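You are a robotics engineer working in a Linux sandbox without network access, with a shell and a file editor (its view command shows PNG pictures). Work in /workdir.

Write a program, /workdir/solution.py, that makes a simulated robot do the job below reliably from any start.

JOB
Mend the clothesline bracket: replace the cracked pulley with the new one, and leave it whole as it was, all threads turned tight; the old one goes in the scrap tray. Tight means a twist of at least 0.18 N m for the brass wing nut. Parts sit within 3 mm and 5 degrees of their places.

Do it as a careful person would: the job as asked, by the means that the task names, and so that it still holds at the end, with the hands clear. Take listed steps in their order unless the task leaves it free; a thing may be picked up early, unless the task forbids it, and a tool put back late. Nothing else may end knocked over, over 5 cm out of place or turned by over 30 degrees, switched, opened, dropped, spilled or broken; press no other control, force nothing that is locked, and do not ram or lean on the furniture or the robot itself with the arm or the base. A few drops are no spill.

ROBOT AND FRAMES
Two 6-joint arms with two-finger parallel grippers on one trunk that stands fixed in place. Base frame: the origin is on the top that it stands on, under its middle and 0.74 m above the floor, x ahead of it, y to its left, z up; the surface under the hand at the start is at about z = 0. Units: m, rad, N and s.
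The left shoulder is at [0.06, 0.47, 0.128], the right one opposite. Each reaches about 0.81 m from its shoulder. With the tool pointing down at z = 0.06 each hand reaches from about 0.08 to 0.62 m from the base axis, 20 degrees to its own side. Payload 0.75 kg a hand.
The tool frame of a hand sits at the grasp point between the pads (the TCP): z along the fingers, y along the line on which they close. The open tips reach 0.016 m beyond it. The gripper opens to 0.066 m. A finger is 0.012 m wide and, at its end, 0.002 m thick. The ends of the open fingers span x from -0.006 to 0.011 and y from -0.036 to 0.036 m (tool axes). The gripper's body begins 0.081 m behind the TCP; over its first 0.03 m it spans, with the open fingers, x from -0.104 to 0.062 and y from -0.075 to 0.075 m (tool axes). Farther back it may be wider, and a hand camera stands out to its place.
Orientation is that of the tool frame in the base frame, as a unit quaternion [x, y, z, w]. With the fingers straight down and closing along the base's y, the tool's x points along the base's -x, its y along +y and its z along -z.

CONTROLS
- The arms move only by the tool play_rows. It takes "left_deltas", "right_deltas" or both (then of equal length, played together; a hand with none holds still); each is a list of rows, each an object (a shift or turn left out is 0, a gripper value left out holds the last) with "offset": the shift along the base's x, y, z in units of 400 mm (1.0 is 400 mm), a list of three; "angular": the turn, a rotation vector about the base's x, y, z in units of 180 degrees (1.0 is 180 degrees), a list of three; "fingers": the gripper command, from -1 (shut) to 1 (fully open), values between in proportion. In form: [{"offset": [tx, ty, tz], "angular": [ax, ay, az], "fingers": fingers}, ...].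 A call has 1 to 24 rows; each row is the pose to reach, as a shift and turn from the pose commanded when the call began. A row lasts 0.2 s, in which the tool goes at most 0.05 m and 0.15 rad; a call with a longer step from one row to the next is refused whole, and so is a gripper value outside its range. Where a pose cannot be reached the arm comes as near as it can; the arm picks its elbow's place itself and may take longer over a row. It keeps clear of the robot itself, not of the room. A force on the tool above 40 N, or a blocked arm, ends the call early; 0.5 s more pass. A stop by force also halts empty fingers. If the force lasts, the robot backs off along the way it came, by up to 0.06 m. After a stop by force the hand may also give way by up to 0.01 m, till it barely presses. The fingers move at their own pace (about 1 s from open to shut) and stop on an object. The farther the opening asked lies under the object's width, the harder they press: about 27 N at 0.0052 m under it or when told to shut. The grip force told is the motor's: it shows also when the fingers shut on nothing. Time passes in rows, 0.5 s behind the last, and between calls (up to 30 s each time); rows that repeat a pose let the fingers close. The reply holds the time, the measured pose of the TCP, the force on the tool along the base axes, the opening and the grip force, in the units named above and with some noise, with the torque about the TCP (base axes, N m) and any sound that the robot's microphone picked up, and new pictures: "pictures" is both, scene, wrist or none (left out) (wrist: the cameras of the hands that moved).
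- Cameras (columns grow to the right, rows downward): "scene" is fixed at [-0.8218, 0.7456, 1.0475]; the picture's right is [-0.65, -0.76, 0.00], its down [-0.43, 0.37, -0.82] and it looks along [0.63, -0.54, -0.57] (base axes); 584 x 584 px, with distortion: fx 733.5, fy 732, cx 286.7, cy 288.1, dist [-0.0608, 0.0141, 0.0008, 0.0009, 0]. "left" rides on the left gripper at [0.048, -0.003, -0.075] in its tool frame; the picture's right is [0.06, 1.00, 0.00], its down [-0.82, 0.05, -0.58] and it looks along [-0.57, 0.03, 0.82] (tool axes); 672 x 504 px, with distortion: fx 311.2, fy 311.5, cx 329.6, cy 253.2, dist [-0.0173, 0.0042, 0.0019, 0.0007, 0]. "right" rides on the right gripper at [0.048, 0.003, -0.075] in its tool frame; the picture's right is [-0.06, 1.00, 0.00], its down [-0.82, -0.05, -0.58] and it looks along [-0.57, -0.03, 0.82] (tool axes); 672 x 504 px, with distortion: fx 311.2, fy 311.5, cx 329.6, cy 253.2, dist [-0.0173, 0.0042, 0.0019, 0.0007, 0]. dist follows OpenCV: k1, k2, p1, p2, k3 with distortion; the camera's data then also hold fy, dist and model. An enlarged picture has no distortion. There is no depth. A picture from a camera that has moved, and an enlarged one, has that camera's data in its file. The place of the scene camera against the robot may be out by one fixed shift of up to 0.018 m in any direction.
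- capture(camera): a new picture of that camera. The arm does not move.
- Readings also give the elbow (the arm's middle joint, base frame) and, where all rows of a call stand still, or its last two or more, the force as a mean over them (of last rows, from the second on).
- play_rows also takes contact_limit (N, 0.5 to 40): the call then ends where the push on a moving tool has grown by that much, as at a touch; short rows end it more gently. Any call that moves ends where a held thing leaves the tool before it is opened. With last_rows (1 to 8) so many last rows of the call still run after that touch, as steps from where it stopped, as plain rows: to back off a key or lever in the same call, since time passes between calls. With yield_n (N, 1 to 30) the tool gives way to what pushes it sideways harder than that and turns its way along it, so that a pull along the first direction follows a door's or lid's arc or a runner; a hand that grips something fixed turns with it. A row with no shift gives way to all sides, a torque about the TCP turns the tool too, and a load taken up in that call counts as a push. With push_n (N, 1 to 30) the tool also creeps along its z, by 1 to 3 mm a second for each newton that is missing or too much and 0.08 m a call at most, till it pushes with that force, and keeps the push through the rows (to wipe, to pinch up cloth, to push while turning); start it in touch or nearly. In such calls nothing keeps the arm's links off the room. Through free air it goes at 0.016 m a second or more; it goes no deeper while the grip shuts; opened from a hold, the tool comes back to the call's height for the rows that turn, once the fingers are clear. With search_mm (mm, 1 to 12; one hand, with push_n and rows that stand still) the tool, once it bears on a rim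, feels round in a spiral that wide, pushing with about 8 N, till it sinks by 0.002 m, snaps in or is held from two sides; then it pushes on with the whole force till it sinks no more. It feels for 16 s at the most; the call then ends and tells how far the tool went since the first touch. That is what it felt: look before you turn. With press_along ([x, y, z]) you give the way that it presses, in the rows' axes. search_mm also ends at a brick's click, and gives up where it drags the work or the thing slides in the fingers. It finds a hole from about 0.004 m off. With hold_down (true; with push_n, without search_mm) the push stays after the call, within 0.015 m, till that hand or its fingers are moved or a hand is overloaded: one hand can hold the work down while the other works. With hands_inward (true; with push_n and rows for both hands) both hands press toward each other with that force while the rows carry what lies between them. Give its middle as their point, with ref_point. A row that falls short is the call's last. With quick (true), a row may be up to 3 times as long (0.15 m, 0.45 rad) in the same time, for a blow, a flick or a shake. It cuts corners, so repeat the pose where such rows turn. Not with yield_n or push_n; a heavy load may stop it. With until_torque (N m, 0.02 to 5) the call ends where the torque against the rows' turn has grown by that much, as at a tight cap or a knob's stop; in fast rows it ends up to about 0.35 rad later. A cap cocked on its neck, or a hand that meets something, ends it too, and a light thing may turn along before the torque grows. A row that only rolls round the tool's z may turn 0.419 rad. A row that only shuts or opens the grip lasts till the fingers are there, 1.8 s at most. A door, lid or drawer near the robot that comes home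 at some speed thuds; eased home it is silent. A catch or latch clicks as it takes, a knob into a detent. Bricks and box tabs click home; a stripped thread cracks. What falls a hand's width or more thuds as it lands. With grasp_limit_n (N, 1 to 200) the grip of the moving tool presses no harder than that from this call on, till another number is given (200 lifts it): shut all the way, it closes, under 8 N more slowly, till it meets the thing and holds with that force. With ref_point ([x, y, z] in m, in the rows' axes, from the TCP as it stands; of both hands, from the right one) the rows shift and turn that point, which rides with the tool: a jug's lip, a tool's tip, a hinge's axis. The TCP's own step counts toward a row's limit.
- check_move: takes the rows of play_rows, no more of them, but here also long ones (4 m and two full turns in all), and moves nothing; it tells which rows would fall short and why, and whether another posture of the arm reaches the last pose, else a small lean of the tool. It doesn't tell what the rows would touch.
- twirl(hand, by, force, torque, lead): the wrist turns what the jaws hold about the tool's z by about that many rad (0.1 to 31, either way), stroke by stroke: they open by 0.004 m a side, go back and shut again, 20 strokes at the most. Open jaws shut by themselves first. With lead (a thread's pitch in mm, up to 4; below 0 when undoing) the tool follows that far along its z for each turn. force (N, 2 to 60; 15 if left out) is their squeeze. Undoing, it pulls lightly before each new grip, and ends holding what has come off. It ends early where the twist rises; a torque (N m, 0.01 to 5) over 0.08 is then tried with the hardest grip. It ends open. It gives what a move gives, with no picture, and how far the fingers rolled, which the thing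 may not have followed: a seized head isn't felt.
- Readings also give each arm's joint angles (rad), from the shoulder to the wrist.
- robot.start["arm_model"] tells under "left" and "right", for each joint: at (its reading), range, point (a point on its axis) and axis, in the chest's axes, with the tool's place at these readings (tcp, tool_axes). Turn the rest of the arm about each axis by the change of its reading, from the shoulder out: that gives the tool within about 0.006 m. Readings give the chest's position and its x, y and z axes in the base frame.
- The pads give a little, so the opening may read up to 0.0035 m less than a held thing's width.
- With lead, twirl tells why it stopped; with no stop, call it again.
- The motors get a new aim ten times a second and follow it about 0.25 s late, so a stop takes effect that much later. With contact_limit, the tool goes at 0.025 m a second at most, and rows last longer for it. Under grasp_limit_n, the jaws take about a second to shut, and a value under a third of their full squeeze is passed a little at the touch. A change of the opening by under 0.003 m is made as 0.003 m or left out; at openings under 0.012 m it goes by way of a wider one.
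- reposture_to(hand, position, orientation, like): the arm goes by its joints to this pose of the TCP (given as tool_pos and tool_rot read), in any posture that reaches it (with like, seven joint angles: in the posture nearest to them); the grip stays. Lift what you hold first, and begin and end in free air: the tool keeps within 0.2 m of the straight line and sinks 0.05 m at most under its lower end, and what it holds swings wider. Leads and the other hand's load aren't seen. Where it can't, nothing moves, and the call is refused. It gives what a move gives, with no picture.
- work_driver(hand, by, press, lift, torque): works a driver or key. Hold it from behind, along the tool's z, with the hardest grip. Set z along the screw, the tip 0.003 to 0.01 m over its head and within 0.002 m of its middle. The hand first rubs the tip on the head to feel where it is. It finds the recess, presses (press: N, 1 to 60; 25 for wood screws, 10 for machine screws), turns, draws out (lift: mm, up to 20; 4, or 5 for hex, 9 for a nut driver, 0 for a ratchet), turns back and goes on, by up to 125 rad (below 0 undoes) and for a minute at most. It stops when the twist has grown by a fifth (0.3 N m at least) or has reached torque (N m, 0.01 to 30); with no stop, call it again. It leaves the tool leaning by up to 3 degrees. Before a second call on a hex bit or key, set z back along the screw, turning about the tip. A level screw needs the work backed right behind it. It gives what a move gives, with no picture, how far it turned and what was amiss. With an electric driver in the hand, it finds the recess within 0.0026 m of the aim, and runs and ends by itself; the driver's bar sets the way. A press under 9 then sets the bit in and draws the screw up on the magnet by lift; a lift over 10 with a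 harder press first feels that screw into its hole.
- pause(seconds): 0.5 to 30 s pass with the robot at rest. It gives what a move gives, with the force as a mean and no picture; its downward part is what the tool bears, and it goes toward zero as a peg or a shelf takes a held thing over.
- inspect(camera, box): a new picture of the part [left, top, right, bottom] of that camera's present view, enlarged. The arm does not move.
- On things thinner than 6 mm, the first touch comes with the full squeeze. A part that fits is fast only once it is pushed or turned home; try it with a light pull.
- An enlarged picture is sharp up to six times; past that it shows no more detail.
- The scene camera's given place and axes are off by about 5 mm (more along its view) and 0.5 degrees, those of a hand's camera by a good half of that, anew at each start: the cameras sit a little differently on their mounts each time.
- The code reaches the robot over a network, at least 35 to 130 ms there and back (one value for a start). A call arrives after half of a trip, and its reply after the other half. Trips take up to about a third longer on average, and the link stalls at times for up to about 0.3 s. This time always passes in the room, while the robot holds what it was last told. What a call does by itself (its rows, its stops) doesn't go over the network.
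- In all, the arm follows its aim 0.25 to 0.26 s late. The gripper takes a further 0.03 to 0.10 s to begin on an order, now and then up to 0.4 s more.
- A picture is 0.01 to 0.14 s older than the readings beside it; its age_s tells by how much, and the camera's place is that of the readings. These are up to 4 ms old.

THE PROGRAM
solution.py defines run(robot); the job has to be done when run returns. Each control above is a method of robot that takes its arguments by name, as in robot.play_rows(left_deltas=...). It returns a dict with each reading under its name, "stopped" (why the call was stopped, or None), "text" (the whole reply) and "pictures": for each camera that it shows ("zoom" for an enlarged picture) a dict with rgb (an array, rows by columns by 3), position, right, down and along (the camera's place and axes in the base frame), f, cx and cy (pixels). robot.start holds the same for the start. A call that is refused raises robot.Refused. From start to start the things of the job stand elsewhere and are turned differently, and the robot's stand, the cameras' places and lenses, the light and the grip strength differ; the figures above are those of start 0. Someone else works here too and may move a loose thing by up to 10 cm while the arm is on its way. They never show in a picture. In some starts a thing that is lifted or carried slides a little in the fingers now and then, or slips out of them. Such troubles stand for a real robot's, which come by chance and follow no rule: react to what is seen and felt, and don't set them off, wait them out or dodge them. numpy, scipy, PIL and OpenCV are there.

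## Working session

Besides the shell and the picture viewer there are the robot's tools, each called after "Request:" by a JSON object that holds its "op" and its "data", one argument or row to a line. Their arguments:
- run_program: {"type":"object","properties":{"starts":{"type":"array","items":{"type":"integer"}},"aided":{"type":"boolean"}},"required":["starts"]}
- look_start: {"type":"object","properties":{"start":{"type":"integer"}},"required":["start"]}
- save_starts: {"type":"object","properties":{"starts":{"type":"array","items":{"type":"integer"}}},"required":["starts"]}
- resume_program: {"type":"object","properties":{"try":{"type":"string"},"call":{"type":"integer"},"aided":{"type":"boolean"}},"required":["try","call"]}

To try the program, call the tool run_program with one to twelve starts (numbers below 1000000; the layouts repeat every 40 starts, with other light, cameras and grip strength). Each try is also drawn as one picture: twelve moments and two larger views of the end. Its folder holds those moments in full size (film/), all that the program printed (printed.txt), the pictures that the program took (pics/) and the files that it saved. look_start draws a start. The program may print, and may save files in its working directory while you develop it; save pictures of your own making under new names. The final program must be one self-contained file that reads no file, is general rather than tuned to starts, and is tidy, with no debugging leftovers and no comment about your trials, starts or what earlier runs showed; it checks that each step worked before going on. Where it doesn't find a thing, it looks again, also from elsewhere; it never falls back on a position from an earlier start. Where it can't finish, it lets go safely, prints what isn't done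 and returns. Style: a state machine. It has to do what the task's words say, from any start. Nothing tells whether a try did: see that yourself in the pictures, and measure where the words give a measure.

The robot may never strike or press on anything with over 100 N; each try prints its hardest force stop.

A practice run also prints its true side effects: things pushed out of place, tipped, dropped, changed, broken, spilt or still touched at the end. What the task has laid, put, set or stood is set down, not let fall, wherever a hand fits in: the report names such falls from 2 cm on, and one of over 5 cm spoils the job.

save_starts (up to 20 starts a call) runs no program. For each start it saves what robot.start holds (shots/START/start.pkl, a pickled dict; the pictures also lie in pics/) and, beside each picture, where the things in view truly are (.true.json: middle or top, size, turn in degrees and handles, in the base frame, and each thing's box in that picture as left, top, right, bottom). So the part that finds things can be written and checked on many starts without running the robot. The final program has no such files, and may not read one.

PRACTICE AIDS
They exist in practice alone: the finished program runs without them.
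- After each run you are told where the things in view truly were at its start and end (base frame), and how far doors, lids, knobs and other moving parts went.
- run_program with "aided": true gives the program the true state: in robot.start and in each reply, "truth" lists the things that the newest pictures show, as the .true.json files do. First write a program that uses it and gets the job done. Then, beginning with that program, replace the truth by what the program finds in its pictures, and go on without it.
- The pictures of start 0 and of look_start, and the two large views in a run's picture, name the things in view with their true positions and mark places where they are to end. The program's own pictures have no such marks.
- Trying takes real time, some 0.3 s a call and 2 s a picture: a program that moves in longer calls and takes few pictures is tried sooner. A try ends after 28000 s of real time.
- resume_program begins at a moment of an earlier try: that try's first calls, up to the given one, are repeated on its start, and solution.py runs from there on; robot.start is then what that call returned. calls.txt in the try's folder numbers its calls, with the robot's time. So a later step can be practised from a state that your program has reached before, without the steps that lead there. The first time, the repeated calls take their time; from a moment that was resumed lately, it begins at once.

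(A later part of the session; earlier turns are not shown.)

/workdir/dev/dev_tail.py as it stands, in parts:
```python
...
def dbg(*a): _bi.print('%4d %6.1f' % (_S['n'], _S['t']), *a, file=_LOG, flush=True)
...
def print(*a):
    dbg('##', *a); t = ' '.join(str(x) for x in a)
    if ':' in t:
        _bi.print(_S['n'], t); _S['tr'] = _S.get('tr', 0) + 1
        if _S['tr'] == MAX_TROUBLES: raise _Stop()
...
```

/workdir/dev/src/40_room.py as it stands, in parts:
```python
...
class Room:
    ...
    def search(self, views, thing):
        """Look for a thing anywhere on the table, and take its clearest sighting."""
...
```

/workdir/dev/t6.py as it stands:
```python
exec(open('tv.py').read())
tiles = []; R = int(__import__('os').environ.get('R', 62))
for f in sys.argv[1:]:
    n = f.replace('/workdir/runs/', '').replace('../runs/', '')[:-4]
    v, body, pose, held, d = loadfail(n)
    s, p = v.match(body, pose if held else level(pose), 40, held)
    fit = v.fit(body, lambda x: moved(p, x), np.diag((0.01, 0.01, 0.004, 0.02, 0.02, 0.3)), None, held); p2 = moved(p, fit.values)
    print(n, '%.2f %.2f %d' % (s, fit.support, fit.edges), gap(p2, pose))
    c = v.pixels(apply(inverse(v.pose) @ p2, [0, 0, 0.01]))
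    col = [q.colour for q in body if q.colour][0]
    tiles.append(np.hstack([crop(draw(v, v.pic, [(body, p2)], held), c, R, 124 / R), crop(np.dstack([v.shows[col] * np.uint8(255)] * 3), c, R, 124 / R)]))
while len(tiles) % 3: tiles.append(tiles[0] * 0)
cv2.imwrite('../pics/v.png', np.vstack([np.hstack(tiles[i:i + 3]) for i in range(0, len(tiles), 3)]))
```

```bash
cd /workdir/runs; for s in 102 110 104 92 114; do echo == $s; grep '##' 026_start$s/dbg.txt | awk '{$2="";print}' | cut -c1-90 | tr '\n' ';'; echo; done; awk '$1>=36 && $1<=56' 026_start102/dbg.txt | cut -c1-230; echo;  awk '$1>=180 && $1<=194' 026_start102/dbg.txt | cut -c1-230
```

```text
== 102
36  ## unscrew wing nut;48  ## unscrew: the fingers missed the wing nut (opening 0.0238);51  ## unscrew wing nut;168  ## unscrew wing nut;192  ## unscrew: the right arm fell short: stopped in row 3 (right hand): the arm was bloc;195  ## unscrew wing nut;320  ## lay_aside keeper bar;349  ## scrap cracked pulley;368  ## scrap cracked pulley;420  ## mount new pulley;431  ## mount new pulley;474  ## mount keeper bar;514  ## mount wing nut;548  ## mount wing nut;555  ## mount wing nut;615  ## tighten wing nut;720  ## tighten wing nut;830  ## inspect;861  ## Done: the bracket is mended.;
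== 110
36  ## unscrew wing nut;163  ## unscrew wing nut;281  ## lay_aside keeper bar;309  ## lay_aside: the keeper bar slipped out of the fingers;312  ## find keeper bar;316  ## scrap cracked pulley;323  ## scrap cracked pulley;335  ## scrap cracked pulley;335  ## free_tray: the scrap tray cannot be drawn into the open;338  ## scrap cracked pulley;399  ## scrap cracked pulley;464  ## mount new pulley;481  ## mount new pulley;528  ## mount keeper bar;571  ## mount wing nut;623  ## mount wing nut;679  ## tighten wing nut;797  ## tighten wing nut;914  ## inspect;946  ## Done: the bracket is mended.;
== 104
36  ## unscrew wing nut;162  ## unscrew wing nut;281  ## unscrew: the left hand cannot reach [0.146 0.147 0.07 ];283  ## recover: the left hand cannot reach [0.146 0.146 0.07 ];297  ## lay_aside keeper bar;332  ## scrap cracked pulley;386  ## mount new pulley;424  ## mount keeper bar;462  ## mount wing nut;509  ## mount wing nut;554  ## tighten wing nut;691  ## tighten wing nut;813  ## inspect;840  ## Done: the bracket is mended.;
== 92
36  ## unscrew wing nut;185  ## unscrew wing nut;300  ## unscrew: the right arm fell short: stopped in row 1 (right hand): the held thing l;301  ## recover: the left arm fell short: stopped in row 1 (right hand): the held thing le;304  ## unscrew wing nut;342  ## lay_aside keeper bar;374  ## scrap cracked pulley;428  ## mount new pulley;481  ## mount keeper bar;514  ## mount wing nut;564  ## mount wing nut;611  ## tighten wing nut;731  ## tighten wing nut;834  ## tighten: the right arm fell short: stopped in row 9 (right hand): the force on the;837  ## tighten wing nut;885  ## inspect;910  ## Done: the bracket is mended.;
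== 114
36  ## unscrew wing nut;176  ## unscrew wing nut;305  ## lay_aside keeper bar;339  ## scrap cracked pulley;371  ## scrap: the cracked pulley is not where it was;374  ## find cracked pulley;378  ## scrap cracked pulley;450  ## scrap: the cracked pulley is not where it was;453  ## find cracked pulley;458  ## mount new pulley;470  ## mount new pulley;516  ## mount keeper bar;559  ## mount wing nut;565  ## mount wing nut;623  ## mount wing nut;635  ## mount: the wing nut is not where it was;638  ## find wing nut;642  ## mount wing nut;686  ## tighten wing nut;807  ## tighten wing nut;933  ## inspect;961  ## Done: the bracket is mended.;
  36   49.5    align left False ['0.00/0'] [0.0, 0.0, 0.0] [0.0, 0.0, 0.0]
  36   49.5    align left False ['0.00/0'] [0.0, 0.0, 0.0] [0.0, 0.0, 0.0]
  36   49.5    align left False ['0.00/0'] [0.0, 0.0, 0.0] [0.0, 0.0, 0.0]
  36   49.5    align left True ['0.90/142'] [-0.5, 6.5, 0.1] [3.8, -0.1, 2.5]
  36   49.5    align left True ['0.90/219'] [-4.4, 2.8, 2.8] [-0.8, 0.7, 0.2]
  36   49.5    align left True ['0.92/172'] [-3.7, 0.0, 2.6] [-0.2, 0.5, 0.2]
  36   49.5    align left True ['0.90/160'] [-0.5, 2.3, -0.2] [0.5, 0.0, -0.2]
  36   49.5    align left False ['0.00/0'] [0.0, 0.0, 0.0] [0.0, 0.0, 0.0]
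  36   49.5    align right False ['0.00/0'] [0.0, 0.0, 0.0] [0.0, 0.0, 0.0]
  36   49.5    align right False ['0.00/0'] [0.0, 0.0, 0.0] [0.0, 0.0, 0.0]
  36   49.5    align right False ['0.00/0'] [0.0, 0.0, 0.0] [0.0, 0.0, 0.0]
  36   49.5    align right True ['0.92/143'] [-5.0, 4.3, 1.7] [0.2, -1.4, 1.2]
  36   49.5    align right True ['0.93/199'] [-2.8, 0.6, 1.0] [-0.4, -0.2, -0.1]
  36   49.5    align right True ['0.93/138'] [2.6, 1.0, 1.7] [0.1, -0.2, -0.1]
  36   49.5    align right False ['1.00/38', '1.00/38'] [0.0, 0.0, 0.0] [0.0, 0.0, 0.0]
  36   49.5    align right False ['0.00/0'] [0.0, 0.0, 0.0] [0.0, 0.0, 0.0]
  36   49.5   search scrap tray True ['0.93/54', '0.54/35', '0.96/55', '0.98/56', '0.93/43', '0.98/40', '0.93/43', '0.93/43'] [133.7, 25.1, 0.0] y15 t0.0 TRUE [134.0, 27.0, 14.0] y16 t0 err [-0.3, -1.9, 0.0]
  36   49.5   search new pulley True ['0.93/75', '0.97/95', '0.99/78', '0.97/63', '0.00/0', '0.77/37', '0.00/0', '0.00/0'] [243.6, 290.4, 0.0] y-3 t0.0 TRUE [236.0, 277.0, 9.0] y1 t0 err [7.6, 13.4, 0.0]
  36   49.5 ## unscrew wing nut
  37   49.5  plan strokes left 2.96 [161.0, 145.8, 107.5] y178 t0.0 [0. 0. 1.] 0.6s
  38   49.5   route left [[255, 407, 305], [161, 146, 182], [161, 146, 182]] 0.6s
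  40   70.5    align left True ['0.95/302'] [4.4, -3.7, -2.3] [0.0, 0.3, 0.2]
  40   70.5   follow wing nut True ['1.00/73', '1.00/73'] [158.0, 146.4, 85.3] y-91 t0.4 d [1.0, -0.4, -2.7] tool [-2.6, -4.3, 93.3] TRUE [155.0, 145.0, 99.0] y90 t0 err [3.0, 1.3, -3.2]
  44   83.8    settle 3 [158.0, 144.1, 130.8] y89 t0.0 [0.2, -0.2, -0.3] F [0.5, -3.5, -0.7]
  45   83.8    align left True ['0.96/323'] [-4.5, -0.1, 0.1] [-0.1, -0.3, -0.2]
  45   83.8   follow wing nut True ['0.80/88', '0.79/87'] [157.8, 145.4, 86.8] y-91 t0.4 d [-1.0, -0.4, 1.5] tool [-1.1, -2.3, 43.7] TRUE [155.0, 145.0, 99.0] y90 t0 err [2.8, 0.5, -1.7]
  46   88.3    settle 1 [157.8, 143.1, 106.3] y89 t0.0 [-0.3, 0.2, -0.6] F [0.6, -2.1, -0.6]
  47   88.3    align left True ['0.93/332'] [-0.3, -0.4, -0.0] [0.0, -0.0, -0.0]
  47   88.3   follow wing nut True ['0.75/101', '0.75/101'] [157.9, 145.7, 87.5] y-91 t0.3 d [0.1, 0.4, 0.7] tool [3.4, -0.8, 17.9] TRUE [155.0, 145.0, 99.0] y90 t0 err [2.8, 0.7, -1.0]
  48   90.5 ## unscrew: the fingers missed the wing nut (opening 0.0238)
  50   93.7    rise in tool axes [1.2, -0.5, -44.4] F [-0.7, 0.6, -4.0]
  51   94.7 ## unscrew wing nut
  52   94.7  plan strokes left 2.96 [160.0, 146.1, 107.5] y179 t0.0 [0. 0. 1.] 0.6s
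  53   94.7   route left [[157, 143, 156], [160, 146, 183], [160, 146, 183]] 0.6s
  55   99.5    align left True ['0.94/302'] [4.1, 0.3, -0.5] [0.2, -0.0, 0.1]
  55   99.5   follow wing nut True ['1.00/74', '1.00/74'] [158.8, 146.3, 84.0] y-91 t0.6 d [1.1, 0.5, -3.5] tool [2.0, -1.0, 94.0] TRUE [155.0, 145.0, 99.0] y90 t0 err [3.7, 1.3, -4.5]

 182  381.6    settle 3 [153.9, -34.2, 107.3] y92 t0.0 [0.1, -0.6, -0.5] F [-0.3, 0.5, -1.3]
 183  381.6    align right True ['0.94/204'] [0.6, -0.1, 0.1] [-0.2, -0.1, -0.0]
 183  381.6   follow wing nut True ['0.72/111', '0.72/111'] [153.9, -31.6, 88.5] y-91 t0.2 d [0.1, 0.4, 0.7] tool [5.7, 1.3, 18.3] TRUE [155.0, -35.0, 99.0] y90 t0 err [-1.0, 3.4, 0.0]
 184  385.7    settle 1 [154.0, -33.9, 108.0] y92 t0.0 [0.2, 0.2, 0.7] F [-0.1, 0.9, -0.6]
 185  385.7    align right True ['0.94/208'] [0.1, 0.2, 0.1] [-0.0, -0.0, 0.0]
 185  385.7   follow wing nut True ['0.70/104', '0.80/102'] [154.0, -31.3, 89.0] y-91 t0.2 d [0.0, 0.3, 0.4] tool [4.2, 0.7, 20.0] TRUE [155.0, -35.0, 99.0] y90 t0 err [-1.0, 3.7, 0.5]
 187  393.6    twist 3.22 Tz -0.08 F [1.5, 10.0, 0.6] w 0.0125 j7 -0.30
 192  406.0    play right 15 {} [116.3, -27.9, 110.0] F [0.4, 3.0, 1.1] Tz -0.02 w 0.0505 ['stopped in row 3 (right hand): the arm was blocked (hand on something outside); the commanded pose is now the ']
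 192  406.0 ## unscrew: the right arm fell short: stopped in row 3 (right hand): the arm was blocked (hand on something outside); the commanded pose is now the measured one
```

```bash
cd /workdir/runs; W(){ awk -v a=$2 -v b=$3 '$1>=a && $1<=b' 026_start$1/dbg.txt | grep -v ' align ' | cut -c1-215; echo; }; W 92 284 312; W 92 812 850
```

```text
 287  663.1    settle 1 [293.2, -10.3, 112.7] y85 t0.0 [0.1, 0.0, -0.2] F [0.6, 1.3, -1.7]
 288  663.1   follow wing nut True ['0.94/120', '0.94/120'] [293.3, -8.1, 93.6] y66 t2.2 d [-0.0, -0.1, 0.4] tool [3.1, -1.6, 19.1] TRUE [295.0, -15.0, 104.0] y-113 t0 err [-1.3, 6.8, 0.0]
 290  671.1    twist 3.22 Tz -0.06 F [2.2, 5.1, -0.5] w 0.0126 j7 -0.42
 291  671.9    shift [0.0, 0.0, 10.0] -> [-0.4, 0.0, 0.6] F [-2.7, -5.3, -14.3] w 0.0128 True
 295  680.1    settle 1 [293.1, -10.3, 113.1] y85 t0.0 [0.2, -1.1, 0.2] F [0.7, -0.4, -0.5]
 296  680.1   follow wing nut True ['0.95/123', '0.95/123'] [293.4, -8.0, 94.2] y-114 t2.3 d [0.0, 0.0, 0.7] tool [4.3, -1.8, 19.1] TRUE [295.0, -15.0, 104.0] y66 t0 err [-1.2, 6.9, 0.7]
 298  688.0    twist 3.22 Tz -0.07 F [-1.8, -5.0, 0.9] w 0.0126 j7 -0.42
 299  688.9    shift [0.0, 0.0, 10.0] -> [-0.1, -0.1, 0.1] F [-2.4, -7.4, -9.3] w 0.0126 True
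 300  690.5    play right 1 {} [291.6, 2.6, 119.7] F [-1.4, -2.5, -1.7] Tz 0.01 w 0.0 ['stopped in row 1 (right hand): the held thing left the tool; the commanded pose is now the measured one']
 300  690.5 ## unscrew: the right arm fell short: stopped in row 1 (right hand): the held thing left the tool; the commanded pose is now the measured one
 301  691.6    play left 2 {} [249.6, 398.8, 305.3] F [0.2, 0.2, 0.2] Tz -0.03 w 0.066 ['stopped in row 1 (right hand): the held thing left the tool; the commanded pose is now the measured one']
 301  691.6 ## recover: the left arm fell short: stopped in row 1 (right hand): the held thing left the tool; the commanded pose is now the measured one
 304  695.9    rise in tool axes [28.5, 15.0, -43.1] F [4.0, 9.4, 1.3]
 304  695.9 ## unscrew wing nut
 305  695.9  plan strokes right 3.57 [294.5, -8.4, 107.5] y179 t0.0 [0. 0. 1.] 0.6s
 306  695.9   route right [[279, -32, 173], [295, -8, 182], [295, -8, 182]] 0.6s
 308  700.9   follow wing nut True ['0.86/72', '0.87/72'] [293.1, -8.1, 94.7] y93 t0.4 d [-0.4, -0.3, 0.5] tool [6.8, 4.1, 91.0] TRUE [295.0, -15.0, 105.0] y-86 t0 err [-1.8, 6.9, 0.2]
 312  714.2    settle 3 [293.2, -10.4, 140.2] y93 t0.0 [-1.0, -1.0, -0.4] F [3.2, 9.9, 0.5]

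 812 1806.7    play right 24 {'until_torque': 0.1} [290.9, -3.2, 106.9] F [3.8, 9.0, 3.2] Tz 0.12 w 0.0133 
 812 1806.7    twist -3.20 Tz 0.12 F [3.8, 9.0, 3.2] w 0.0133 j7 2.68
 817 1820.8    settle 3 [295.7, -10.4, 111.1] y-88 t0.0 [-0.6, -0.7, -2.5] F [-0.5, -0.3, -1.1]
 818 1820.8   follow wing nut True ['0.95/121', '0.95/121'] [295.8, -12.8, 91.3] y-85 t0.9 d [-0.0, -0.1, -0.3] tool [-0.1, -1.7, 16.7] TRUE [295.0, -15.0, 101.0] y96 t0 err [1.0, 2.3, 0.8]
 821 1831.9    settle 3 [295.7, -10.5, 110.8] y-86 t0.0 [1.4, 0.2, -0.8] F [1.0, 1.4, -1.4]
 822 1831.9   follow wing nut True ['0.98/122', '0.98/122'] [295.9, -12.6, 91.1] y-85 t0.8 d [0.0, 0.2, -0.2] tool [0.7, 0.1, 18.5] TRUE [295.0, -15.0, 101.0] y96 t0 err [1.0, 2.4, 0.6]
 824 1842.1    play right 24 {'until_torque': 0.1} [290.7, -2.5, 105.3] F [2.6, 1.6, 0.2] Tz 0.08 w 0.0133 
 824 1842.1    twist -3.22 Tz 0.08 F [2.6, 1.6, 0.2] w 0.0133 j7 2.69
 829 1856.1    settle 3 [295.8, -10.3, 110.6] y-89 t0.0 [-1.4, 0.1, -0.7] F [-1.0, -1.5, -1.2]
 830 1856.1   follow wing nut True ['0.98/121', '0.98/121'] [295.8, -12.6, 90.6] y94 t1.0 d [-0.1, 0.0, -0.5] tool [0.3, -2.7, 19.0] TRUE [295.0, -15.0, 100.0] y-85 t0 err [1.0, 2.4, 1.1]
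 832 1865.8    play right 24 {'until_torque': 0.1} [291.0, -1.4, 105.2] F [-0.9, -2.1, -0.8] Tz 0.11 w 0.0133 
 832 1865.8    twist -3.17 Tz 0.11 F [-0.9, -2.1, -0.8] w 0.0133 j7 2.68
 834 1869.7    play right 9 {} [322.1, 0.6, 106.0] F [0.1, 1.2, -0.4] Tz 0.04 w 0.0502 ['stopped in row 9 (right hand): the force on the tool passed its limit at 50 N (the readings are from after the']
 834 1869.7 ## tighten: the right arm fell short: stopped in row 9 (right hand): the force on the tool passed its limit at 50 N (the readings are from after the stop); the commanded pose is now the measured one
 837 1873.6    rise in tool axes [-4.1, -1.6, -48.4] F [-2.5, -7.0, -3.1]
 837 1873.6 ## tighten wing nut
 838 1873.6  plan strokes right 4.15 [297.8, -12.2, 107.5] y180 t0.0 [0. 0. 1.] 0.6s
 839 1873.6   route right [[329, -11, 159], [298, -12, 182], [298, -12, 182]] 0.5s
 841 1877.6   follow wing nut True ['0.33/27', '0.29/23', '0.91/73'] [296.2, -11.9, 89.3] y-39 t0.6 d [0.4, 0.8, -1.3] tool [6.7, 3.8, 96.1] TRUE [295.0, -15.0, 100.0] y141 t0 err [1.2, 3.0, -0.2]
 844 1887.3    settle 2 [298.0, -13.4, 134.8] y141 t0.0 [-0.3, -0.3, 0.6] F [-0.2, -0.1, -0.8]
 845 1887.3   follow wing nut True ['0.97/102', '0.97/101'] [296.1, -12.2, 89.2] y-40 t0.7 d [-0.1, -0.3, -0.0] tool [1.0, 1.7, 45.2] TRUE [295.0, -15.0, 100.0] y141 t0 err [1.2, 2.9, -0.3]
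 847 1895.3    settle 2 [297.8, -13.6, 108.7] y140 t0.0 [0.3, 0.8, 0.7] F [1.4, 3.3, -0.6]
 848 1895.3   follow wing nut True ['0.94/118', '0.94/118'] [295.9, -11.8, 90.1] y-40 t1.1 d [-0.2, 0.3, 0.8] tool [2.3, -0.2, 19.2] TRUE [295.0, -15.0, 100.0] y141 t0 err [1.1, 3.3, 0.6]
 850 1900.5    play right 7 {'until_torque': 0.1} [290.3, -3.9, 105.5] F [-1.0, -1.3, 0.2] Tz 0.09 w 0.0134 
 850 1900.5    twist -0.88 Tz 0.09 F [-1.0, -1.3, 0.2] w 0.0134 j7 2.69
```

```bash
cd /workdir/runs; python3 - <<'E'
import re,glob
for f in sorted(glob.glob('026_start*/dbg.txt')):
    out=[]
    for l in open(f):
        m=re.search(r'shift \[0.0, 0.0, (10|5).0\] -> \[.*?, .*?, (.*?)\] F \[.*?, .*?, (.*?)\]',l)
        if m: out.append(('| ' if m[1]=='10' else '')+f'{m[2]}/{m[3]}')
        if 'hold wing' in l and out and out[-1]!='OFF': out.append('OFF')
        if 'lay_aside' in l: break
    print(f[4:12],' '.join(out))
E
W(){ awk -v a=$2 -v b=$3 '$1>=a && $1<=b' 026_start$1/dbg.txt | grep -v ' align ' | cut -c1-215; echo; }; W 110 296 316
```

```text
start102 | 1.0/-15.5 | 0.4/-17.9 | 0.6/-16.6 | 0.7/-17.1 | 0.2/-16.6 | 0.4/-17.8 | 5.2/-3.4 3.9/-3.9 OFF | 4.0/-13.3 | 3.8/-12.9 | 3.1/-11.9 | 3.4/-12.3 | 2.6/-19.2 | 3.2/-12.7 | 4.2/-2.4 5.4/-3.0 OFF
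start103 | 3.5/-13.6 | 1.9/-14.0 | 2.9/-14.0 | 1.5/-13.2 | 2.5/-14.0 | 2.8/-11.9 | 2.6/-12.7 | 3.1/-12.4 | 2.9/-13.0 | 3.2/-1.9 2.9/-4.3 3.1/-4.1 OFF | 0.2/-13.7 | 1.2/-15.1 | 0.2/-15.3 | 1.8/-15.7 | 0.1/-14.5 | 0.2/-13.9 | 0.3/-14.4 | 0.2/-10.2 | 4.8/-3.1 2.8/-2.9 OFF
start104 | 0.0/-14.7 | 0.2/-15.8 | 0.1/-14.5 | 0.0/-14.5 | 0.9/-12.8 | 0.3/-13.4 | 0.1/-14.4 | 0.1/-13.5 | 0.3/-13.9 | 2.1/-2.3 4.0/-2.3 3.7/-2.4 OFF | 0.1/-13.8 | 0.1/-12.2 | 0.1/-10.9 | 0.0/-11.3 | 0.1/-12.4 | 0.0/-13.0 | 0.2/-11.1 | 0.2/-12.1 | 0.1/-14.0 | 6.7/-2.1 2.8/-2.2 OFF
start105 | 2.4/-20.8 | 2.4/-20.7 | 2.5/-20.6 | 2.3/-20.7 | 2.4/-19.8 | 1.9/-20.6 | 2.2/-20.2 | 2.2/-20.8 | 2.1/-20.6 | 5.4/-6.1 5.2/-3.1 OFF | 0.9/-14.5 | 0.6/-15.9 | 0.8/-13.9 | 1.5/-18.5 | 1.8/-18.6 | 0.1/-9.9 1.9/-20.3 | 0.1/-12.8 | 0.4/-13.4 | 4.3/-2.8 2.3/-3.0 3.9/-2.4 OFF
start106 | 0.1/-18.2 | 1.0/-18.2 | 0.9/-19.2 | 0.5/-19.5 | 0.0/-16.3 | 0.4/-16.5 | 0.4/-18.3 | 5.2/-3.1 3.9/-3.8 OFF | 1.8/-16.5 | 0.2/-11.7 | 1.4/-16.3 | 0.8/-10.8 | 1.4/-16.4 | 1.9/-16.6 | 2.0/-16.7 | 1.2/-16.5 | 3.4/-2.0 4.2/-2.3 OFF
start110 | 1.0/-11.9 | 1.8/-16.0 | 1.2/-13.9 | 1.5/-15.0 | 1.8/-14.6 | 1.9/-15.5 | 3.0/-15.1 | 2.2/-15.4 | 2.0/-14.8 | 3.2/-3.6 5.2/-2.4 OFF | 0.2/-12.5 | 0.1/-12.4 | 0.2/-13.9 | 0.2/-12.9 | 0.2/-15.8 | 4.1/-3.5 5.0/-2.3 OFF
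start112 | 1.5/-18.3 | 0.7/-19.0 | 1.6/-17.8 | 2.2/-18.4 | 1.9/-18.2 | 1.9/-19.1 | 1.8/-18.6 | 2.2/-18.9 | 1.4/-18.1 | 6.0/-3.3 4.5/-4.0 OFF | 0.2/-10.8 | 0.2/-12.6 | 0.2/-13.3 | 0.3/-12.6 | 0.2/-11.5 | 0.1/-16.1 | 0.1/-10.1 | 0.2/-14.6 | 5.0/-3.1 3.1/-3.2 OFF
start114 | 0.2/-14.3 | 0.3/-15.6 | 0.2/-15.3 | 1.1/-11.6 | 0.5/-16.1 | 0.0/-14.6 | 1.1/-15.5 | 0.1/-11.9 | 0.2/-14.8 | 6.4/-3.1 3.3/-2.6 OFF | 3.4/-14.1 | 3.4/-13.9 | 3.6/-14.3 | 2.6/-14.2 | 4.1/-13.8 | 2.1/-12.9 | 2.0/-14.1 | 3.1/-13.9 | 3.2/-3.2 3.5/-2.8 3.4/-2.6 OFF
start116 | 1.7/-15.9 | 2.2/-17.8 | 2.8/-16.6 | 2.2/-16.7 | 1.7/-16.2 | 3.5/-16.6 | 2.3/-17.0 | 2.9/-16.9 | 5.1/-3.2 1.8/-2.7 4.9/-3.0 OFF | 2.1/-17.4 | 2.5/-15.9 | 1.8/-15.6 | 1.4/-18.1 | 1.1/-8.7 2.7/-16.4 | 1.8/-16.0 | 2.4/-15.6 | 2.9/-16.5 | 4.6/-2.5 4.0/-1.6 OFF
start92/ | 1.7/-15.1 | 2.7/-15.3 | 2.7/-16.4 | 2.6/-15.5 | 1.9/-16.0 | 2.9/-16.1 | 1.4/-16.1 | 2.1/-15.3 | 3.0/-16.0 | 4.2/-2.5 2.0/-2.6 4.6/-3.2 OFF | 5.0/-16.6 | 3.5/-16.6 | 4.0/-15.4 | 3.1/-16.7 | 2.7/-16.0 | 0.9/-11.7 | 0.6/-14.3 | 0.1/-9.3 | 4.2/-2.7 6.0/-2.7 OFF
start93/ | 3.1/-15.6 | 2.2/-15.1 | 1.9/-16.6 | 2.8/-15.9 | 2.5/-16.7 | 2.8/-16.0 | 2.3/-15.8 | 5.7/-4.6 4.5/-4.5 OFF | 0.1/-14.0 | 1.8/-14.1 | 1.5/-14.4 | 0.2/-11.8 | 1.3/-13.9 | 5.9/-2.9 3.9/-2.5 OFF
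start98/ | 1.5/-20.7 | 1.2/-19.3 | 1.0/-15.4 | 0.8/-16.0 | 0.6/-17.8 | 0.6/-17.1 | 1.3/-15.1 | 0.2/-19.9 | 1.2/-18.1 | 5.1/-3.9 4.1/-3.5 OFF | 0.1/-12.9 | 0.0/-9.2 0.1/-14.4 | 0.0/-15.8 | 0.0/-13.7 | 0.0/-11.6 | 0.0/-10.4 | -0.0/-11.7 | 0.0/-10.4 | 5.8/-2.1 4.9/-3.2 OFF
 296  647.2    settle 3 [296.2, -7.0, 96.0] y90 t0.0 [-0.4, 1.1, 2.1] F [1.7, 2.4, -1.5]
 297  647.2   follow keeper bar True ['0.97/232'] [296.2, -4.8, 78.0] y90 t0.0 d [0.0, -0.0, -0.0] tool [-0.4, 2.3, 19.6] TRUE [294.0, -4.0, 83.0] y-90 t0 err [2.2, -0.8, 0.0]
 299  654.6    settle 2 [296.2, -7.1, 96.0] y90 t0.0 [-0.6, -0.4, 0.5] F [1.1, 2.8, 0.6]
 300  654.6   follow keeper bar True ['0.97/233'] [296.2, -4.8, 78.0] y90 t0.1 d [-0.0, -0.0, 0.0] tool [1.3, 2.2, 18.2] TRUE [294.0, -4.0, 83.0] y-90 t0 err [2.2, -0.8, 0.0]
 302  659.3    play right 9 {'contact_limit': 22} [291.7, -1.6, 137.4] F [-2.6, -4.9, -3.9] Tz -0.01 w 0.0238 
 302  659.3    shift [0.0, 0.0, 50.0] -> [-0.5, 0.9, 44.8] F [-2.6, -4.9, -3.9] w 0.0238 True
 303  659.3   hold keeper bar True ['1.00/261'] [2.4, -0.0, 18.2] y0 t0.1 w 0.0238 at [295.8, -5.2, 123.5] y89 t0.7 TRUE [295.0, -5.0, 128.0] y-90 t1 err [0.8, -0.2, 0.5]
 304  659.3  plan put right 1.11 [97.4, -166.3, 18.2] y-90 t0.1 [0. 0. 1.] 0.1s
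 305  659.3   route right [[296, -7, 150], [97, -166, 150], [97, -166, 68]] 1.6s
 309  671.7    play right 3 {} [97.5, -164.3, 77.7] F [0.8, 0.9, 3.0] Tz -0.06 w 0.0 ['heard: thud', 'stopped in row 3 (right hand): the held thing left the tool; the commanded pose is now the measured one']
 309  671.7 ## lay_aside: the keeper bar slipped out of the fingers
 312  676.0    rise in tool axes [3.4, 1.8, -43.2] F [0.3, -0.9, -4.5]
 312  676.0 ## find keeper bar
 314  676.0   route right [[100, -165, 133], [100, -168, 200], [100, -168, 200]] 0.4s
 316  680.3   follow keeper bar True ['0.03/6', '0.75/163', '0.81/164', '0.84/169', '0.99/192'] [96.8, -174.8, 5.7] y-90 t1.5 d [-3.2, -6.3, -59.0] tool [4.7, 5.4, 190.2] TRUE [102.0, -175.0, 5.0] y90 t0 err [-5.1, 
 316  680.3 ## scrap cracked pulley
```

```bash
cd /workdir/runs; W(){ awk -v a=$2 -v b=$3 '$1>=a && $1<=b' 026_start$1/dbg.txt | grep -v ' align ' | grep -v check: | cut -c1-200; echo; }; W 110 316 464 | grep -v ' play '
```

```text
 316  680.3   follow keeper bar True ['0.03/6', '0.75/163', '0.81/164', '0.84/169', '0.99/192'] [96.8, -174.8, 5.7] y-90 t1.5 d [-3.2, -6.3, -59.0] tool [4.7, 5.4, 190.2] TRUE [102.0, -175.0, 5.0] y90
 316  680.3 ## scrap cracked pulley
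 317  680.3  plan drag left 1.64 [370.6, 17.0, 32.0] y38 t0.0 [0. 0. 1.] 0.1s
 317  680.3  plan drag none 0.0s
 318  680.3   route right [[98, -172, 202], [250, -400, 300], [250, -400, 300]] 0.5s
 320  685.0   route left [[250, 400, 300], [371, 17, 150], [371, 17, 107]] 0.9s
 323  692.3   follow scrap tray True ['0.55/71', '0.95/133', '0.75/114'] [324.3, 43.9, -2.6] y128 t0.3 d [8.2, 2.2, -2.6] tool [-17.6, -50.8, 93.6] TRUE [324.0, 43.0, 14.0] y128 t0 err [0.4, 0.8, -2.6
 323  692.3 ## scrap cracked pulley
 324  692.3  plan drag left 4.55 [367.8, 74.2, 29.5] y128 t0.3 [0. 0. 1.] 0.1s
 325  692.3  plan drag right 8.60 [357.9, -3.6, 29.1] y38 t0.3 [0. 0. 1.] 0.1s
 326  692.3   route left [[372, 14, 150], [368, 74, 150], [368, 74, 104]] 0.8s
 330  700.4   follow scrap tray True ['0.97/91', '0.96/91', '0.66/76'] [324.5, 42.8, -2.2] y127 t2.2 d [0.1, -1.2, 0.4] tool [-3.1, -48.2, 102.4] TRUE [324.0, 43.0, 14.0] y128 t0 err [1.0, -0.3, -2.2]
 333  712.3    settle 3 [369.4, 72.7, 64.1] y127 t2.2 [-0.5, -0.3, -1.8] F [4.3, -4.2, -0.3]
 334  712.3   follow scrap tray True ['0.98/83', '0.96/82', '1.00/85'] [319.7, 42.5, 5.4] y-144 t0.6 d [-4.8, -0.3, 7.7] tool [3.3, -55.7, 59.8] TRUE [324.0, 43.0, 14.0] y128 t0 err [-4.4, -0.4, 5.4]
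 335  714.8    shift [0.0, 0.0, 50.0] -> [-0.1, 0.5, 43.1] F [0.6, 0.2, -3.5] w 0.0237 True
 335  714.8 ## scrap cracked pulley
 335  714.8 ## free_tray: the scrap tray cannot be drawn into the open
 337  718.2    rise in tool axes [0.6, -1.0, -49.8] F [-1.2, 0.7, -4.7]
 338  719.2 ## scrap cracked pulley
 359  719.2  plan put none 0.2s
 363  719.2  plan put none 0.4s
 364  719.2  plan put left 14.06 [346.9, 41.9, 28.6] y-9 t15.0 [0. 0. 1.] 0.4s
 365  719.2  plan put left 16.22 [340.8, 42.8, 27.4] y-9 t15.0 [0. 0. 1.] 0.4s
 366  719.2  plan put right 22.01 [350.8, 35.6, 25.7] y126 t30.0 [0. 0. 1.] 0.3s
 367  719.2  plan put left 14.80 [338.8, 55.5, 28.4] y-166 t0.0 [0. 0. 1.] 0.4s
 368  719.2  plan put left 25.30 [343.0, 59.6, 25.7] y-144 t30.0 [0. 0. 1.] 0.3s
 369  719.2  plan put left 15.49 [350.0, 43.0, 28.0] y14 t30.0 [0. 0. 1.] 0.3s
 370  719.2  plan put none 0.3s
 370  719.2  plan transfer right 0.99 [296.4, -9.6, 77.0] y89 t15.0 [0. 0. 1.] 4.6s
 371  719.2   route left [[369, 74, 164], [250, 400, 300], [250, 400, 300]] 0.6s
 373  730.3   route right [[250, -400, 300], [296, -10, 152], [296, -10, 152]] 0.6s
 375  734.7   follow cracked pulley True ['0.96/116', '0.95/116'] [296.3, -3.6, 55.8] y89 t0.7 d [-0.1, 0.6, -3.2] tool [-13.4, -1.9, 82.9] TRUE [295.0, -5.0, 68.0] y-91 t0 err [1.4, 1.4, -3.2]
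 378  746.5    settle 3 [296.4, -9.0, 99.8] y89 t15.5 [-0.2, 0.3, -0.3] F [0.8, 1.1, -0.4]
 379  746.5   follow cracked pulley True ['0.96/121', '0.97/122'] [296.4, -3.4, 55.3] y90 t1.0 d [0.1, 0.2, -0.5] tool [-6.2, 2.3, 43.6] TRUE [295.0, -5.0, 68.0] y-91 t0 err [1.4, 1.8, -3.7]
 381  754.6    settle 2 [296.4, -8.4, 73.4] y89 t14.1 [-0.3, -0.5, -0.3] F [-0.1, -0.1, -0.5]
 382  754.6   follow cracked pulley True ['0.94/138', '0.97/142'] [296.4, -3.3, 55.8] y89 t1.8 d [0.1, 0.1, 0.5] tool [0.8, 2.4, 18.6] TRUE [295.0, -5.0, 68.0] y-91 t0 err [1.4, 2.0, -3.2]
 384  759.8    shift [0.0, 0.0, 50.0] -> [-1.0, -1.7, 37.2] F [0.2, -0.5, -4.1] w 0.0549 True
 385  759.8   hold cracked pulley True ['0.96/155'] [1.5, 0.1, 18.9] y0 t16.8 w 0.0549 at [295.0, -5.4, 93.0] y89 t4.0 TRUE [294.0, -6.0, 104.0] y-93 t1 err [1.0, 1.3, -2.0]
 385  759.8  plan put none 0.2s
 386  759.8  plan put right 0.79 [156.9, 21.2, 17.7] y89 t16.8 [0. 0. 1.] 0.7s
 387  759.8   route right [[296, -9, 150], [157, 21, 150], [157, 21, 68]] 0.9s
 391  766.1   hold cracked pulley True ['0.94/152'] [1.5, 0.1, 18.9] y1 t16.6 w 0.0549 at [157.5, 29.3, 57.0] y88 t1.1 TRUE [157.0, 24.0, 70.0] y-93 t3 err [0.4, 5.1, -4.0]
 393  773.5    settle 2 [157.1, 21.3, 51.7] y90 t16.6 [-0.3, -0.9, -1.2] F [-0.1, -0.4, -1.0]
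 394  777.4    settle 1 [157.1, 21.3, 21.7] y90 t16.6 [-0.2, 0.8, 0.7] F [1.3, 4.6, -1.3]
 395  778.6    shift [-0.0, -0.0, -8.0] -> [0.7, 1.1, -1.1] F [0.6, 1.1, 1.2] w 0.0549 True
 396  781.2    shift [-0.0, -0.0, -6.0] -> [-0.6, -1.5, -6.7] F [-0.2, -1.8, -1.8] w 0.0549 False
 398  784.1    rise in tool axes [10.4, -2.2, -43.4] F [0.4, -0.2, -3.7]
 399  784.1   follow cracked pulley True ['0.98/107', '0.97/106'] [156.7, 26.9, -4.5] y89 t0.5 d [-0.1, -1.8, -1.5] tool [-8.9, 4.5, 62.9] TRUE [156.0, 23.0, 9.0] y-92 t0 err [0.7, 3.9, -4.5]
 399  784.1 ## scrap cracked pulley
 411  784.1  plan put left 14.62 [338.8, 55.5, 28.4] y-166 t0.0 [0. 0. 1.] 0.5s
 411  784.1  plan put none 0.1s
 411  784.1  plan put none 0.2s
 412  784.1  plan put left 14.10 [346.9, 41.9, 28.6] y-9 t15.0 [0. 0. 1.] 0.4s
 413  784.1  plan put left 16.41 [341.8, 56.2, 27.4] y-166 t15.0 [0. 0. 1.] 0.4s
 414  784.1  plan put right 19.36 [340.5, 48.2, 28.6] y-166 t15.0 [0. 0. 1.] 0.3s
 415  784.1  plan put right 21.75 [350.8, 35.6, 25.7] y126 t30.0 [0. 0. 1.] 0.3s
 416  784.1  plan put left 25.12 [343.0, 59.6, 25.7] y-144 t30.0 [0. 0. 1.] 0.3s
 417  784.1  plan put right 22.70 [348.4, 38.8, 28.0] y-54 t30.0 [0. 0. 1.] 0.3s
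 418  784.1  plan put left 15.56 [350.0, 43.0, 28.0] y14 t30.0 [0. 0. 1.] 0.4s
 418  784.1  plan transfer left 0.09 [159.0, 27.0, 14.5] y179 t0.5 [0. 0. 1.] 4.8s
 419  784.1   route right [[157, 22, 70], [250, -400, 300], [250, -400, 300]] 0.7s
 421  795.7   route left [[250, 400, 300], [159, 27, 89], [159, 27, 89]] 0.7s
 423  800.3   follow cracked pulley True ['0.91/101', '0.89/101'] [151.0, 24.0, 1.8] y88 t0.1 d [-5.7, -2.9, 6.4] tool [4.7, -4.9, 95.2] TRUE [156.0, 23.0, 9.0] y-92 t0 err [-5.0, 1.0, 1.8]
 426  812.0    settle 3 [153.3, 23.9, 46.8] y178 t0.1 [-0.5, -0.7, -1.7] F [0.6, -5.3, -0.2]
 427  812.0   follow cracked pulley True ['0.96/131', '0.94/130'] [151.5, 23.6, 2.3] y89 t0.7 d [0.6, -0.3, 0.5] tool [1.8, 0.2, 42.8] TRUE [156.0, 23.0, 9.0] y-92 t0 err [-4.5, 0.5, 2.3]
 429  820.6    settle 2 [153.9, 23.4, 21.3] y179 t0.7 [0.1, -0.3, -0.7] F [1.0, -1.3, -1.0]
 430  820.6   follow cracked pulley True ['0.92/133', '0.95/136'] [151.6, 23.4, 2.8] y88 t1.1 d [0.1, -0.3, 0.5] tool [2.4, -0.3, 17.9] TRUE [156.0, 23.0, 9.0] y-92 t0 err [-4.3, 0.2, 2.8]
 432  825.8    shift [0.0, 0.0, 50.0] -> [0.1, 2.8, 40.6] F [-0.4, 0.1, -4.7] w 0.0549 True
 433  825.8   hold cracked pulley True ['0.94/152'] [2.1, 0.1, 18.1] y91 t1.3 w 0.0549 at [152.2, 26.6, 43.5] y88 t2.1 TRUE [156.0, 26.0, 50.0] y-92 t1 err [-3.9, 0.3, 2.5]
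 434  825.8  plan put left 13.68 [339.0, 55.5, 27.5] y-165 t1.3 [0. 0. 1.] 0.4s
 435  825.8   route left [[154, 23, 150], [339, 55, 150], [339, 55, 123]] 1.2s
 439  832.0   follow scrap tray True ['0.84/47', '0.77/47', '0.74/46'] [317.0, 36.3, 11.5] y-142 t0.5 d [-2.7, -6.2, 6.1] tool [31.3, -7.6, 115.2] TRUE [324.0, 43.0, 14.0] y128 t0 err [-7.1, -6.8, 11.
 440  832.0  plan put left 15.76 [340.9, 37.1, 33.6] y-5 t1.3 [0. 0. 1.] 0.3s
 441  832.0   route left [[344, 57, 150], [341, 37, 150], [341, 37, 129]] 1.1s
 446  843.9   follow scrap tray True ['0.89/104', '0.94/102', '0.90/105'] [323.1, 43.7, -2.2] y129 t1.4 d [6.1, 7.4, -13.7] tool [-22.8, -0.1, 128.3] TRUE [324.0, 43.0, 14.0] y128 t0 err [-0.8, 0.4, -
 447  843.9  plan put left 11.86 [335.6, 38.0, 19.9] y-5 t1.3 [0. 0. 1.] 0.5s
 448  843.9   route left [[344, 39, 150], [336, 38, 150], [336, 38, 115]] 0.8s
 452  848.9   follow scrap tray True ['1.00/109', '1.00/109', '0.86/102'] [323.5, 43.2, -2.7] y129 t0.7 d [0.4, -0.5, -0.6] tool [-12.5, -0.3, 112.1] TRUE [324.0, 43.0, 14.0] y128 t0 err [-0.4, 0.1, -
 453  848.9   hold cracked pulley True ['0.93/153'] [2.1, 0.0, 18.1] y91 t1.3 w 0.0549 at [337.6, 36.4, 91.2] y-96 t4.0 TRUE [338.0, 36.0, 102.0] y82 t4 err [-0.2, -0.3, -1.8]
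 456  861.7    settle 3 [335.6, 38.1, 53.9] y-6 t1.3 [2.3, 1.5, -1.1] F [3.9, -4.8, -1.5]
 459  872.6    settle 3 [335.6, 38.1, 23.9] y-6 t1.3 [11.8, 2.5, 8.4] F [11.3, -0.5, 12.4]
 460  873.9    shift [-0.0, -0.0, -8.0] -> [1.5, -0.2, -3.4] F [12.5, -2.5, 17.1] w 0.0549 True
 461  875.5    shift [-0.0, -0.0, -6.0] -> [1.7, -0.5, -2.5] F [2.3, -2.9, -0.9] w 0.0549 False
 463  878.3    rise in tool axes [0.9, -1.8, -43.3] F [0.1, 0.7, -4.3]
 464  878.3   follow cracked pulley True ['0.83/113', '0.84/114'] [353.7, 41.8, 3.6] y-96 t1.9 d [0.2, 2.7, -4.7] tool [1.2, 0.1, 68.9] TRUE [352.0, 43.0, 13.0] y83 t0 err [1.9, -1.1, -0.4]
 464  878.3 ## mount new pulley
```

```bash
cd /workdir/runs; cat > ../dev/sup.py <<'E'
import re,glob,sys,numpy as np
from collections import defaultdict
for f in sorted(sum((glob.glob(f'/workdir/runs/{r}_start*/dbg.txt') for r in sys.argv[1:]),[])):
    S=defaultdict(list)
    for l in open(f):
        m=re.search(r'(follow|hold) (\w+) \w+ (True|False) \[(.*?)\]',l)
        if m:
            v=[(float(a),int(b)) for a,b in re.findall(r'([\d.]+)/(\d+)',m[4])]
            if v: S[m[2][:4]+('H' if m[1]=='hold' else '')].append(max(v,key=lambda x:x[0]**3*x[1])[0])
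        m=re.search(r'align \w+ True \[(.*?)\]',l)
        if m: S['al'].append(float(re.findall(r'([\d.]+)/',m[1])[-1]))
    print(f.split('/')[-2][:12].ljust(12),' '.join(f'{k} {np.min(S[k]):.2f}/{np.median(S[k]):.2f}' for k in ('al','wing','wingH','keep','keepH','crac','cracH','new','newH','scra') if S[k]))
E
python3 ../dev/sup.py 025 026; cd ../dev; R=130 python3 t6.py ../runs/026_start114/v0371_follow_FAIL.pkl ../runs/026_start114/v0440_hold_FAIL.pkl ../runs/026_start114/v0450_follow_FAIL.pkl
```

```text
025_start40  al 0.84/0.93 wing 0.73/0.95 wingH 0.70/0.86 keep 0.89/0.93 keepH 0.89/0.97 crac 0.89/0.96 cracH 0.97/0.97 new 0.99/0.99 newH 0.90/0.93 scra 0.91/0.94
025_start43  al 0.81/0.95 wing 0.72/0.94 wingH 0.52/0.90 keep 0.94/0.97 keepH 0.90/1.00 crac 0.88/0.90 cracH 0.91/0.94 new 0.96/0.97 newH 0.86/0.89 scra 0.89/0.90
025_start44  al 0.86/0.94 wing 0.78/0.97 wingH 0.70/0.83 keep 0.92/0.97 keepH 0.87/0.95 crac 0.71/0.87 cracH 0.68/0.70 new 0.71/0.99 newH 0.86/0.90 scra 0.93/0.93
025_start52  al 0.85/0.93 wing 0.75/0.93 wingH 0.70/0.86 keep 0.61/0.89 keepH 0.72/0.77 crac 0.76/0.81 cracH 0.76/0.83 new 0.96/1.00 newH 0.83/0.86 scra 0.93/0.97
025_start53  al 0.75/0.90 wing 0.70/0.82 wingH 0.64/0.89 keep 0.90/0.97 keepH 0.85/0.93 crac 0.81/0.90 cracH 0.94/0.94 new 0.97/0.99 newH 0.81/0.84 scra 0.91/0.92
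025_start55  al 0.67/0.93 wing 0.75/0.96 wingH 0.73/0.90 keep 0.89/0.96 keepH 0.85/0.92 crac 0.91/0.95 cracH 0.86/0.92 new 0.90/0.98 newH 0.75/0.86 scra 0.91/0.93
025_start61  al 0.65/0.94 wing 0.72/0.95 wingH 0.67/0.92 keep 0.90/0.96 keepH 0.90/1.00 crac 0.93/0.96 cracH 0.97/0.97 new 0.00/0.98 newH 0.83/0.84 scra 0.89/0.89
025_start62  al 0.70/0.95 wing 0.72/0.95 wingH 0.53/0.84 keep 0.89/1.00 keepH 0.91/0.98 crac 0.73/0.85 cracH 0.83/0.84 new 0.97/0.98 newH 0.83/0.84 scra 0.90/0.94
025_start63  al 0.67/0.95 wing 0.75/0.94 wingH 0.78/0.84 keep 0.90/0.96 keepH 0.89/0.98 crac 0.82/0.89 cracH 0.91/0.93 new 0.98/0.98 newH 0.91/0.92 scra 0.93/0.95
025_start65  al 0.82/0.94 wing 0.84/0.94 wingH 0.71/0.90 keep 0.95/0.96 keepH 0.96/0.98 crac 0.79/0.96 cracH 0.85/0.85
025_start66  al 0.86/0.95 wing 0.88/0.93 wingH 0.62/0.68 keep 0.96/0.96 keepH 0.93/0.97 crac 0.95/0.96 cracH 0.90/0.94 new 0.12/0.43 newH 0.80/0.82 scra 0.92/0.92
025_start67  al 0.76/0.93 wing 0.83/0.95 wingH 0.60/0.85 keep 0.90/0.95 keepH 0.83/0.96 crac 0.65/0.83 cracH 0.76/0.78 new 0.98/0.99 newH 0.89/0.90 scra 0.93/0.99
026_start102 al 0.71/0.94 wing 0.70/0.90 wingH 0.75/0.89 keep 0.89/0.96 keepH 0.90/0.95 crac 0.75/0.82 cracH 0.89/0.92 new 0.98/0.99 newH 0.88/0.90 scra 0.85/0.90
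026_start103 al 0.72/0.94 wing 0.71/0.93 wingH 0.81/0.88 keep 0.91/0.97 keepH 0.90/0.99 crac 0.91/0.92 cracH 0.93/0.93 new 0.97/0.98 newH 0.86/0.89 scra 0.82/0.90
026_start104 al 0.79/0.94 wing 0.68/0.97 wingH 0.84/0.92 keep 0.88/0.96 keepH 0.89/1.00 crac 0.78/0.93 cracH 0.87/0.88 new 0.97/0.99 newH 0.77/0.82 scra 0.90/0.91
026_start105 al 0.84/0.94 wing 0.00/0.94 wingH 0.82/0.84 keep 0.92/0.98 keepH 0.83/0.92 crac 0.94/0.97 cracH 0.97/0.97 new 0.99/0.99 newH 0.83/0.88 scra 0.97/0.97
026_start106 al 0.85/0.94 wing 0.71/0.96 wingH 0.81/0.87 keep 0.89/0.97 keepH 0.89/0.99 crac 0.88/0.95 cracH 0.82/0.91 new 0.96/0.98 newH 0.82/0.86 scra 0.91/0.91
026_start110 al 0.69/0.96 wing 0.77/0.92 wingH 0.86/0.91 keep 0.87/0.97 keepH 0.88/1.00 crac 0.84/0.96 cracH 0.93/0.94 new 0.96/1.00 newH 0.83/0.85 scra 0.84/0.97
026_start112 al 0.68/0.95 wing 0.73/0.98 wingH 0.62/0.94 keep 0.91/0.98 keepH 0.90/0.93 crac 0.96/0.97 cracH 0.98/0.98 new 0.00/0.98 newH 0.84/0.85 scra 0.93/0.95
026_start114 al 0.72/0.95 wing 0.00/0.97 wingH 0.83/0.89 keep 0.71/0.98 keepH 0.91/0.98 crac 0.52/0.77 cracH 0.60/0.73 new 0.98/0.99 newH 0.84/0.86 scra 0.94/0.95
026_start116 al 0.75/0.94 wing 0.71/0.95 wingH 0.85/0.90 keep 0.89/0.96 keepH 0.88/0.94 crac 0.94/0.95 cracH 0.96/0.97 new 0.98/0.99 newH 0.80/0.84 scra 0.92/0.92
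026_start92  al 0.73/0.94 wing 0.79/0.97 wingH 0.81/0.88 keep 0.92/0.96 keepH 0.88/0.98 crac 0.94/0.99 cracH 0.95/0.96 new 0.96/0.99 newH 0.81/0.82 scra 0.93/0.97
026_start93  al 0.71/0.94 wing 0.75/0.96 wingH 0.76/0.92 keep 0.88/0.95 keepH 0.85/0.95 crac 0.73/0.88 cracH 0.87/0.91 new 0.96/1.00 newH 0.82/0.84 scra 0.88/0.93
026_start98  al 0.69/0.94 wing 0.74/0.97 wingH 0.80/0.87 keep 0.91/0.96 keepH 0.86/0.97 crac 0.95/0.98 cracH 0.98/0.98 new 0.98/0.98 newH 0.80/0.82 scra 0.90/0.92
026_start114/v0371_follow_FAIL 0.59 0.52 73 [ 0.0002  0.0008 -0.0008 -0.0043 -0.0041  0.0027]
026_start114/v0440_hold_FAIL 0.66 0.59 89 [ 0.0002 -0.     -0.0003  0.0041  0.0012  0.0144]
026_start114/v0450_follow_FAIL 0.72 0.63 80 [ 0.0007  0.0004 -0.001   0.015   0.0014 -0.0326]
```

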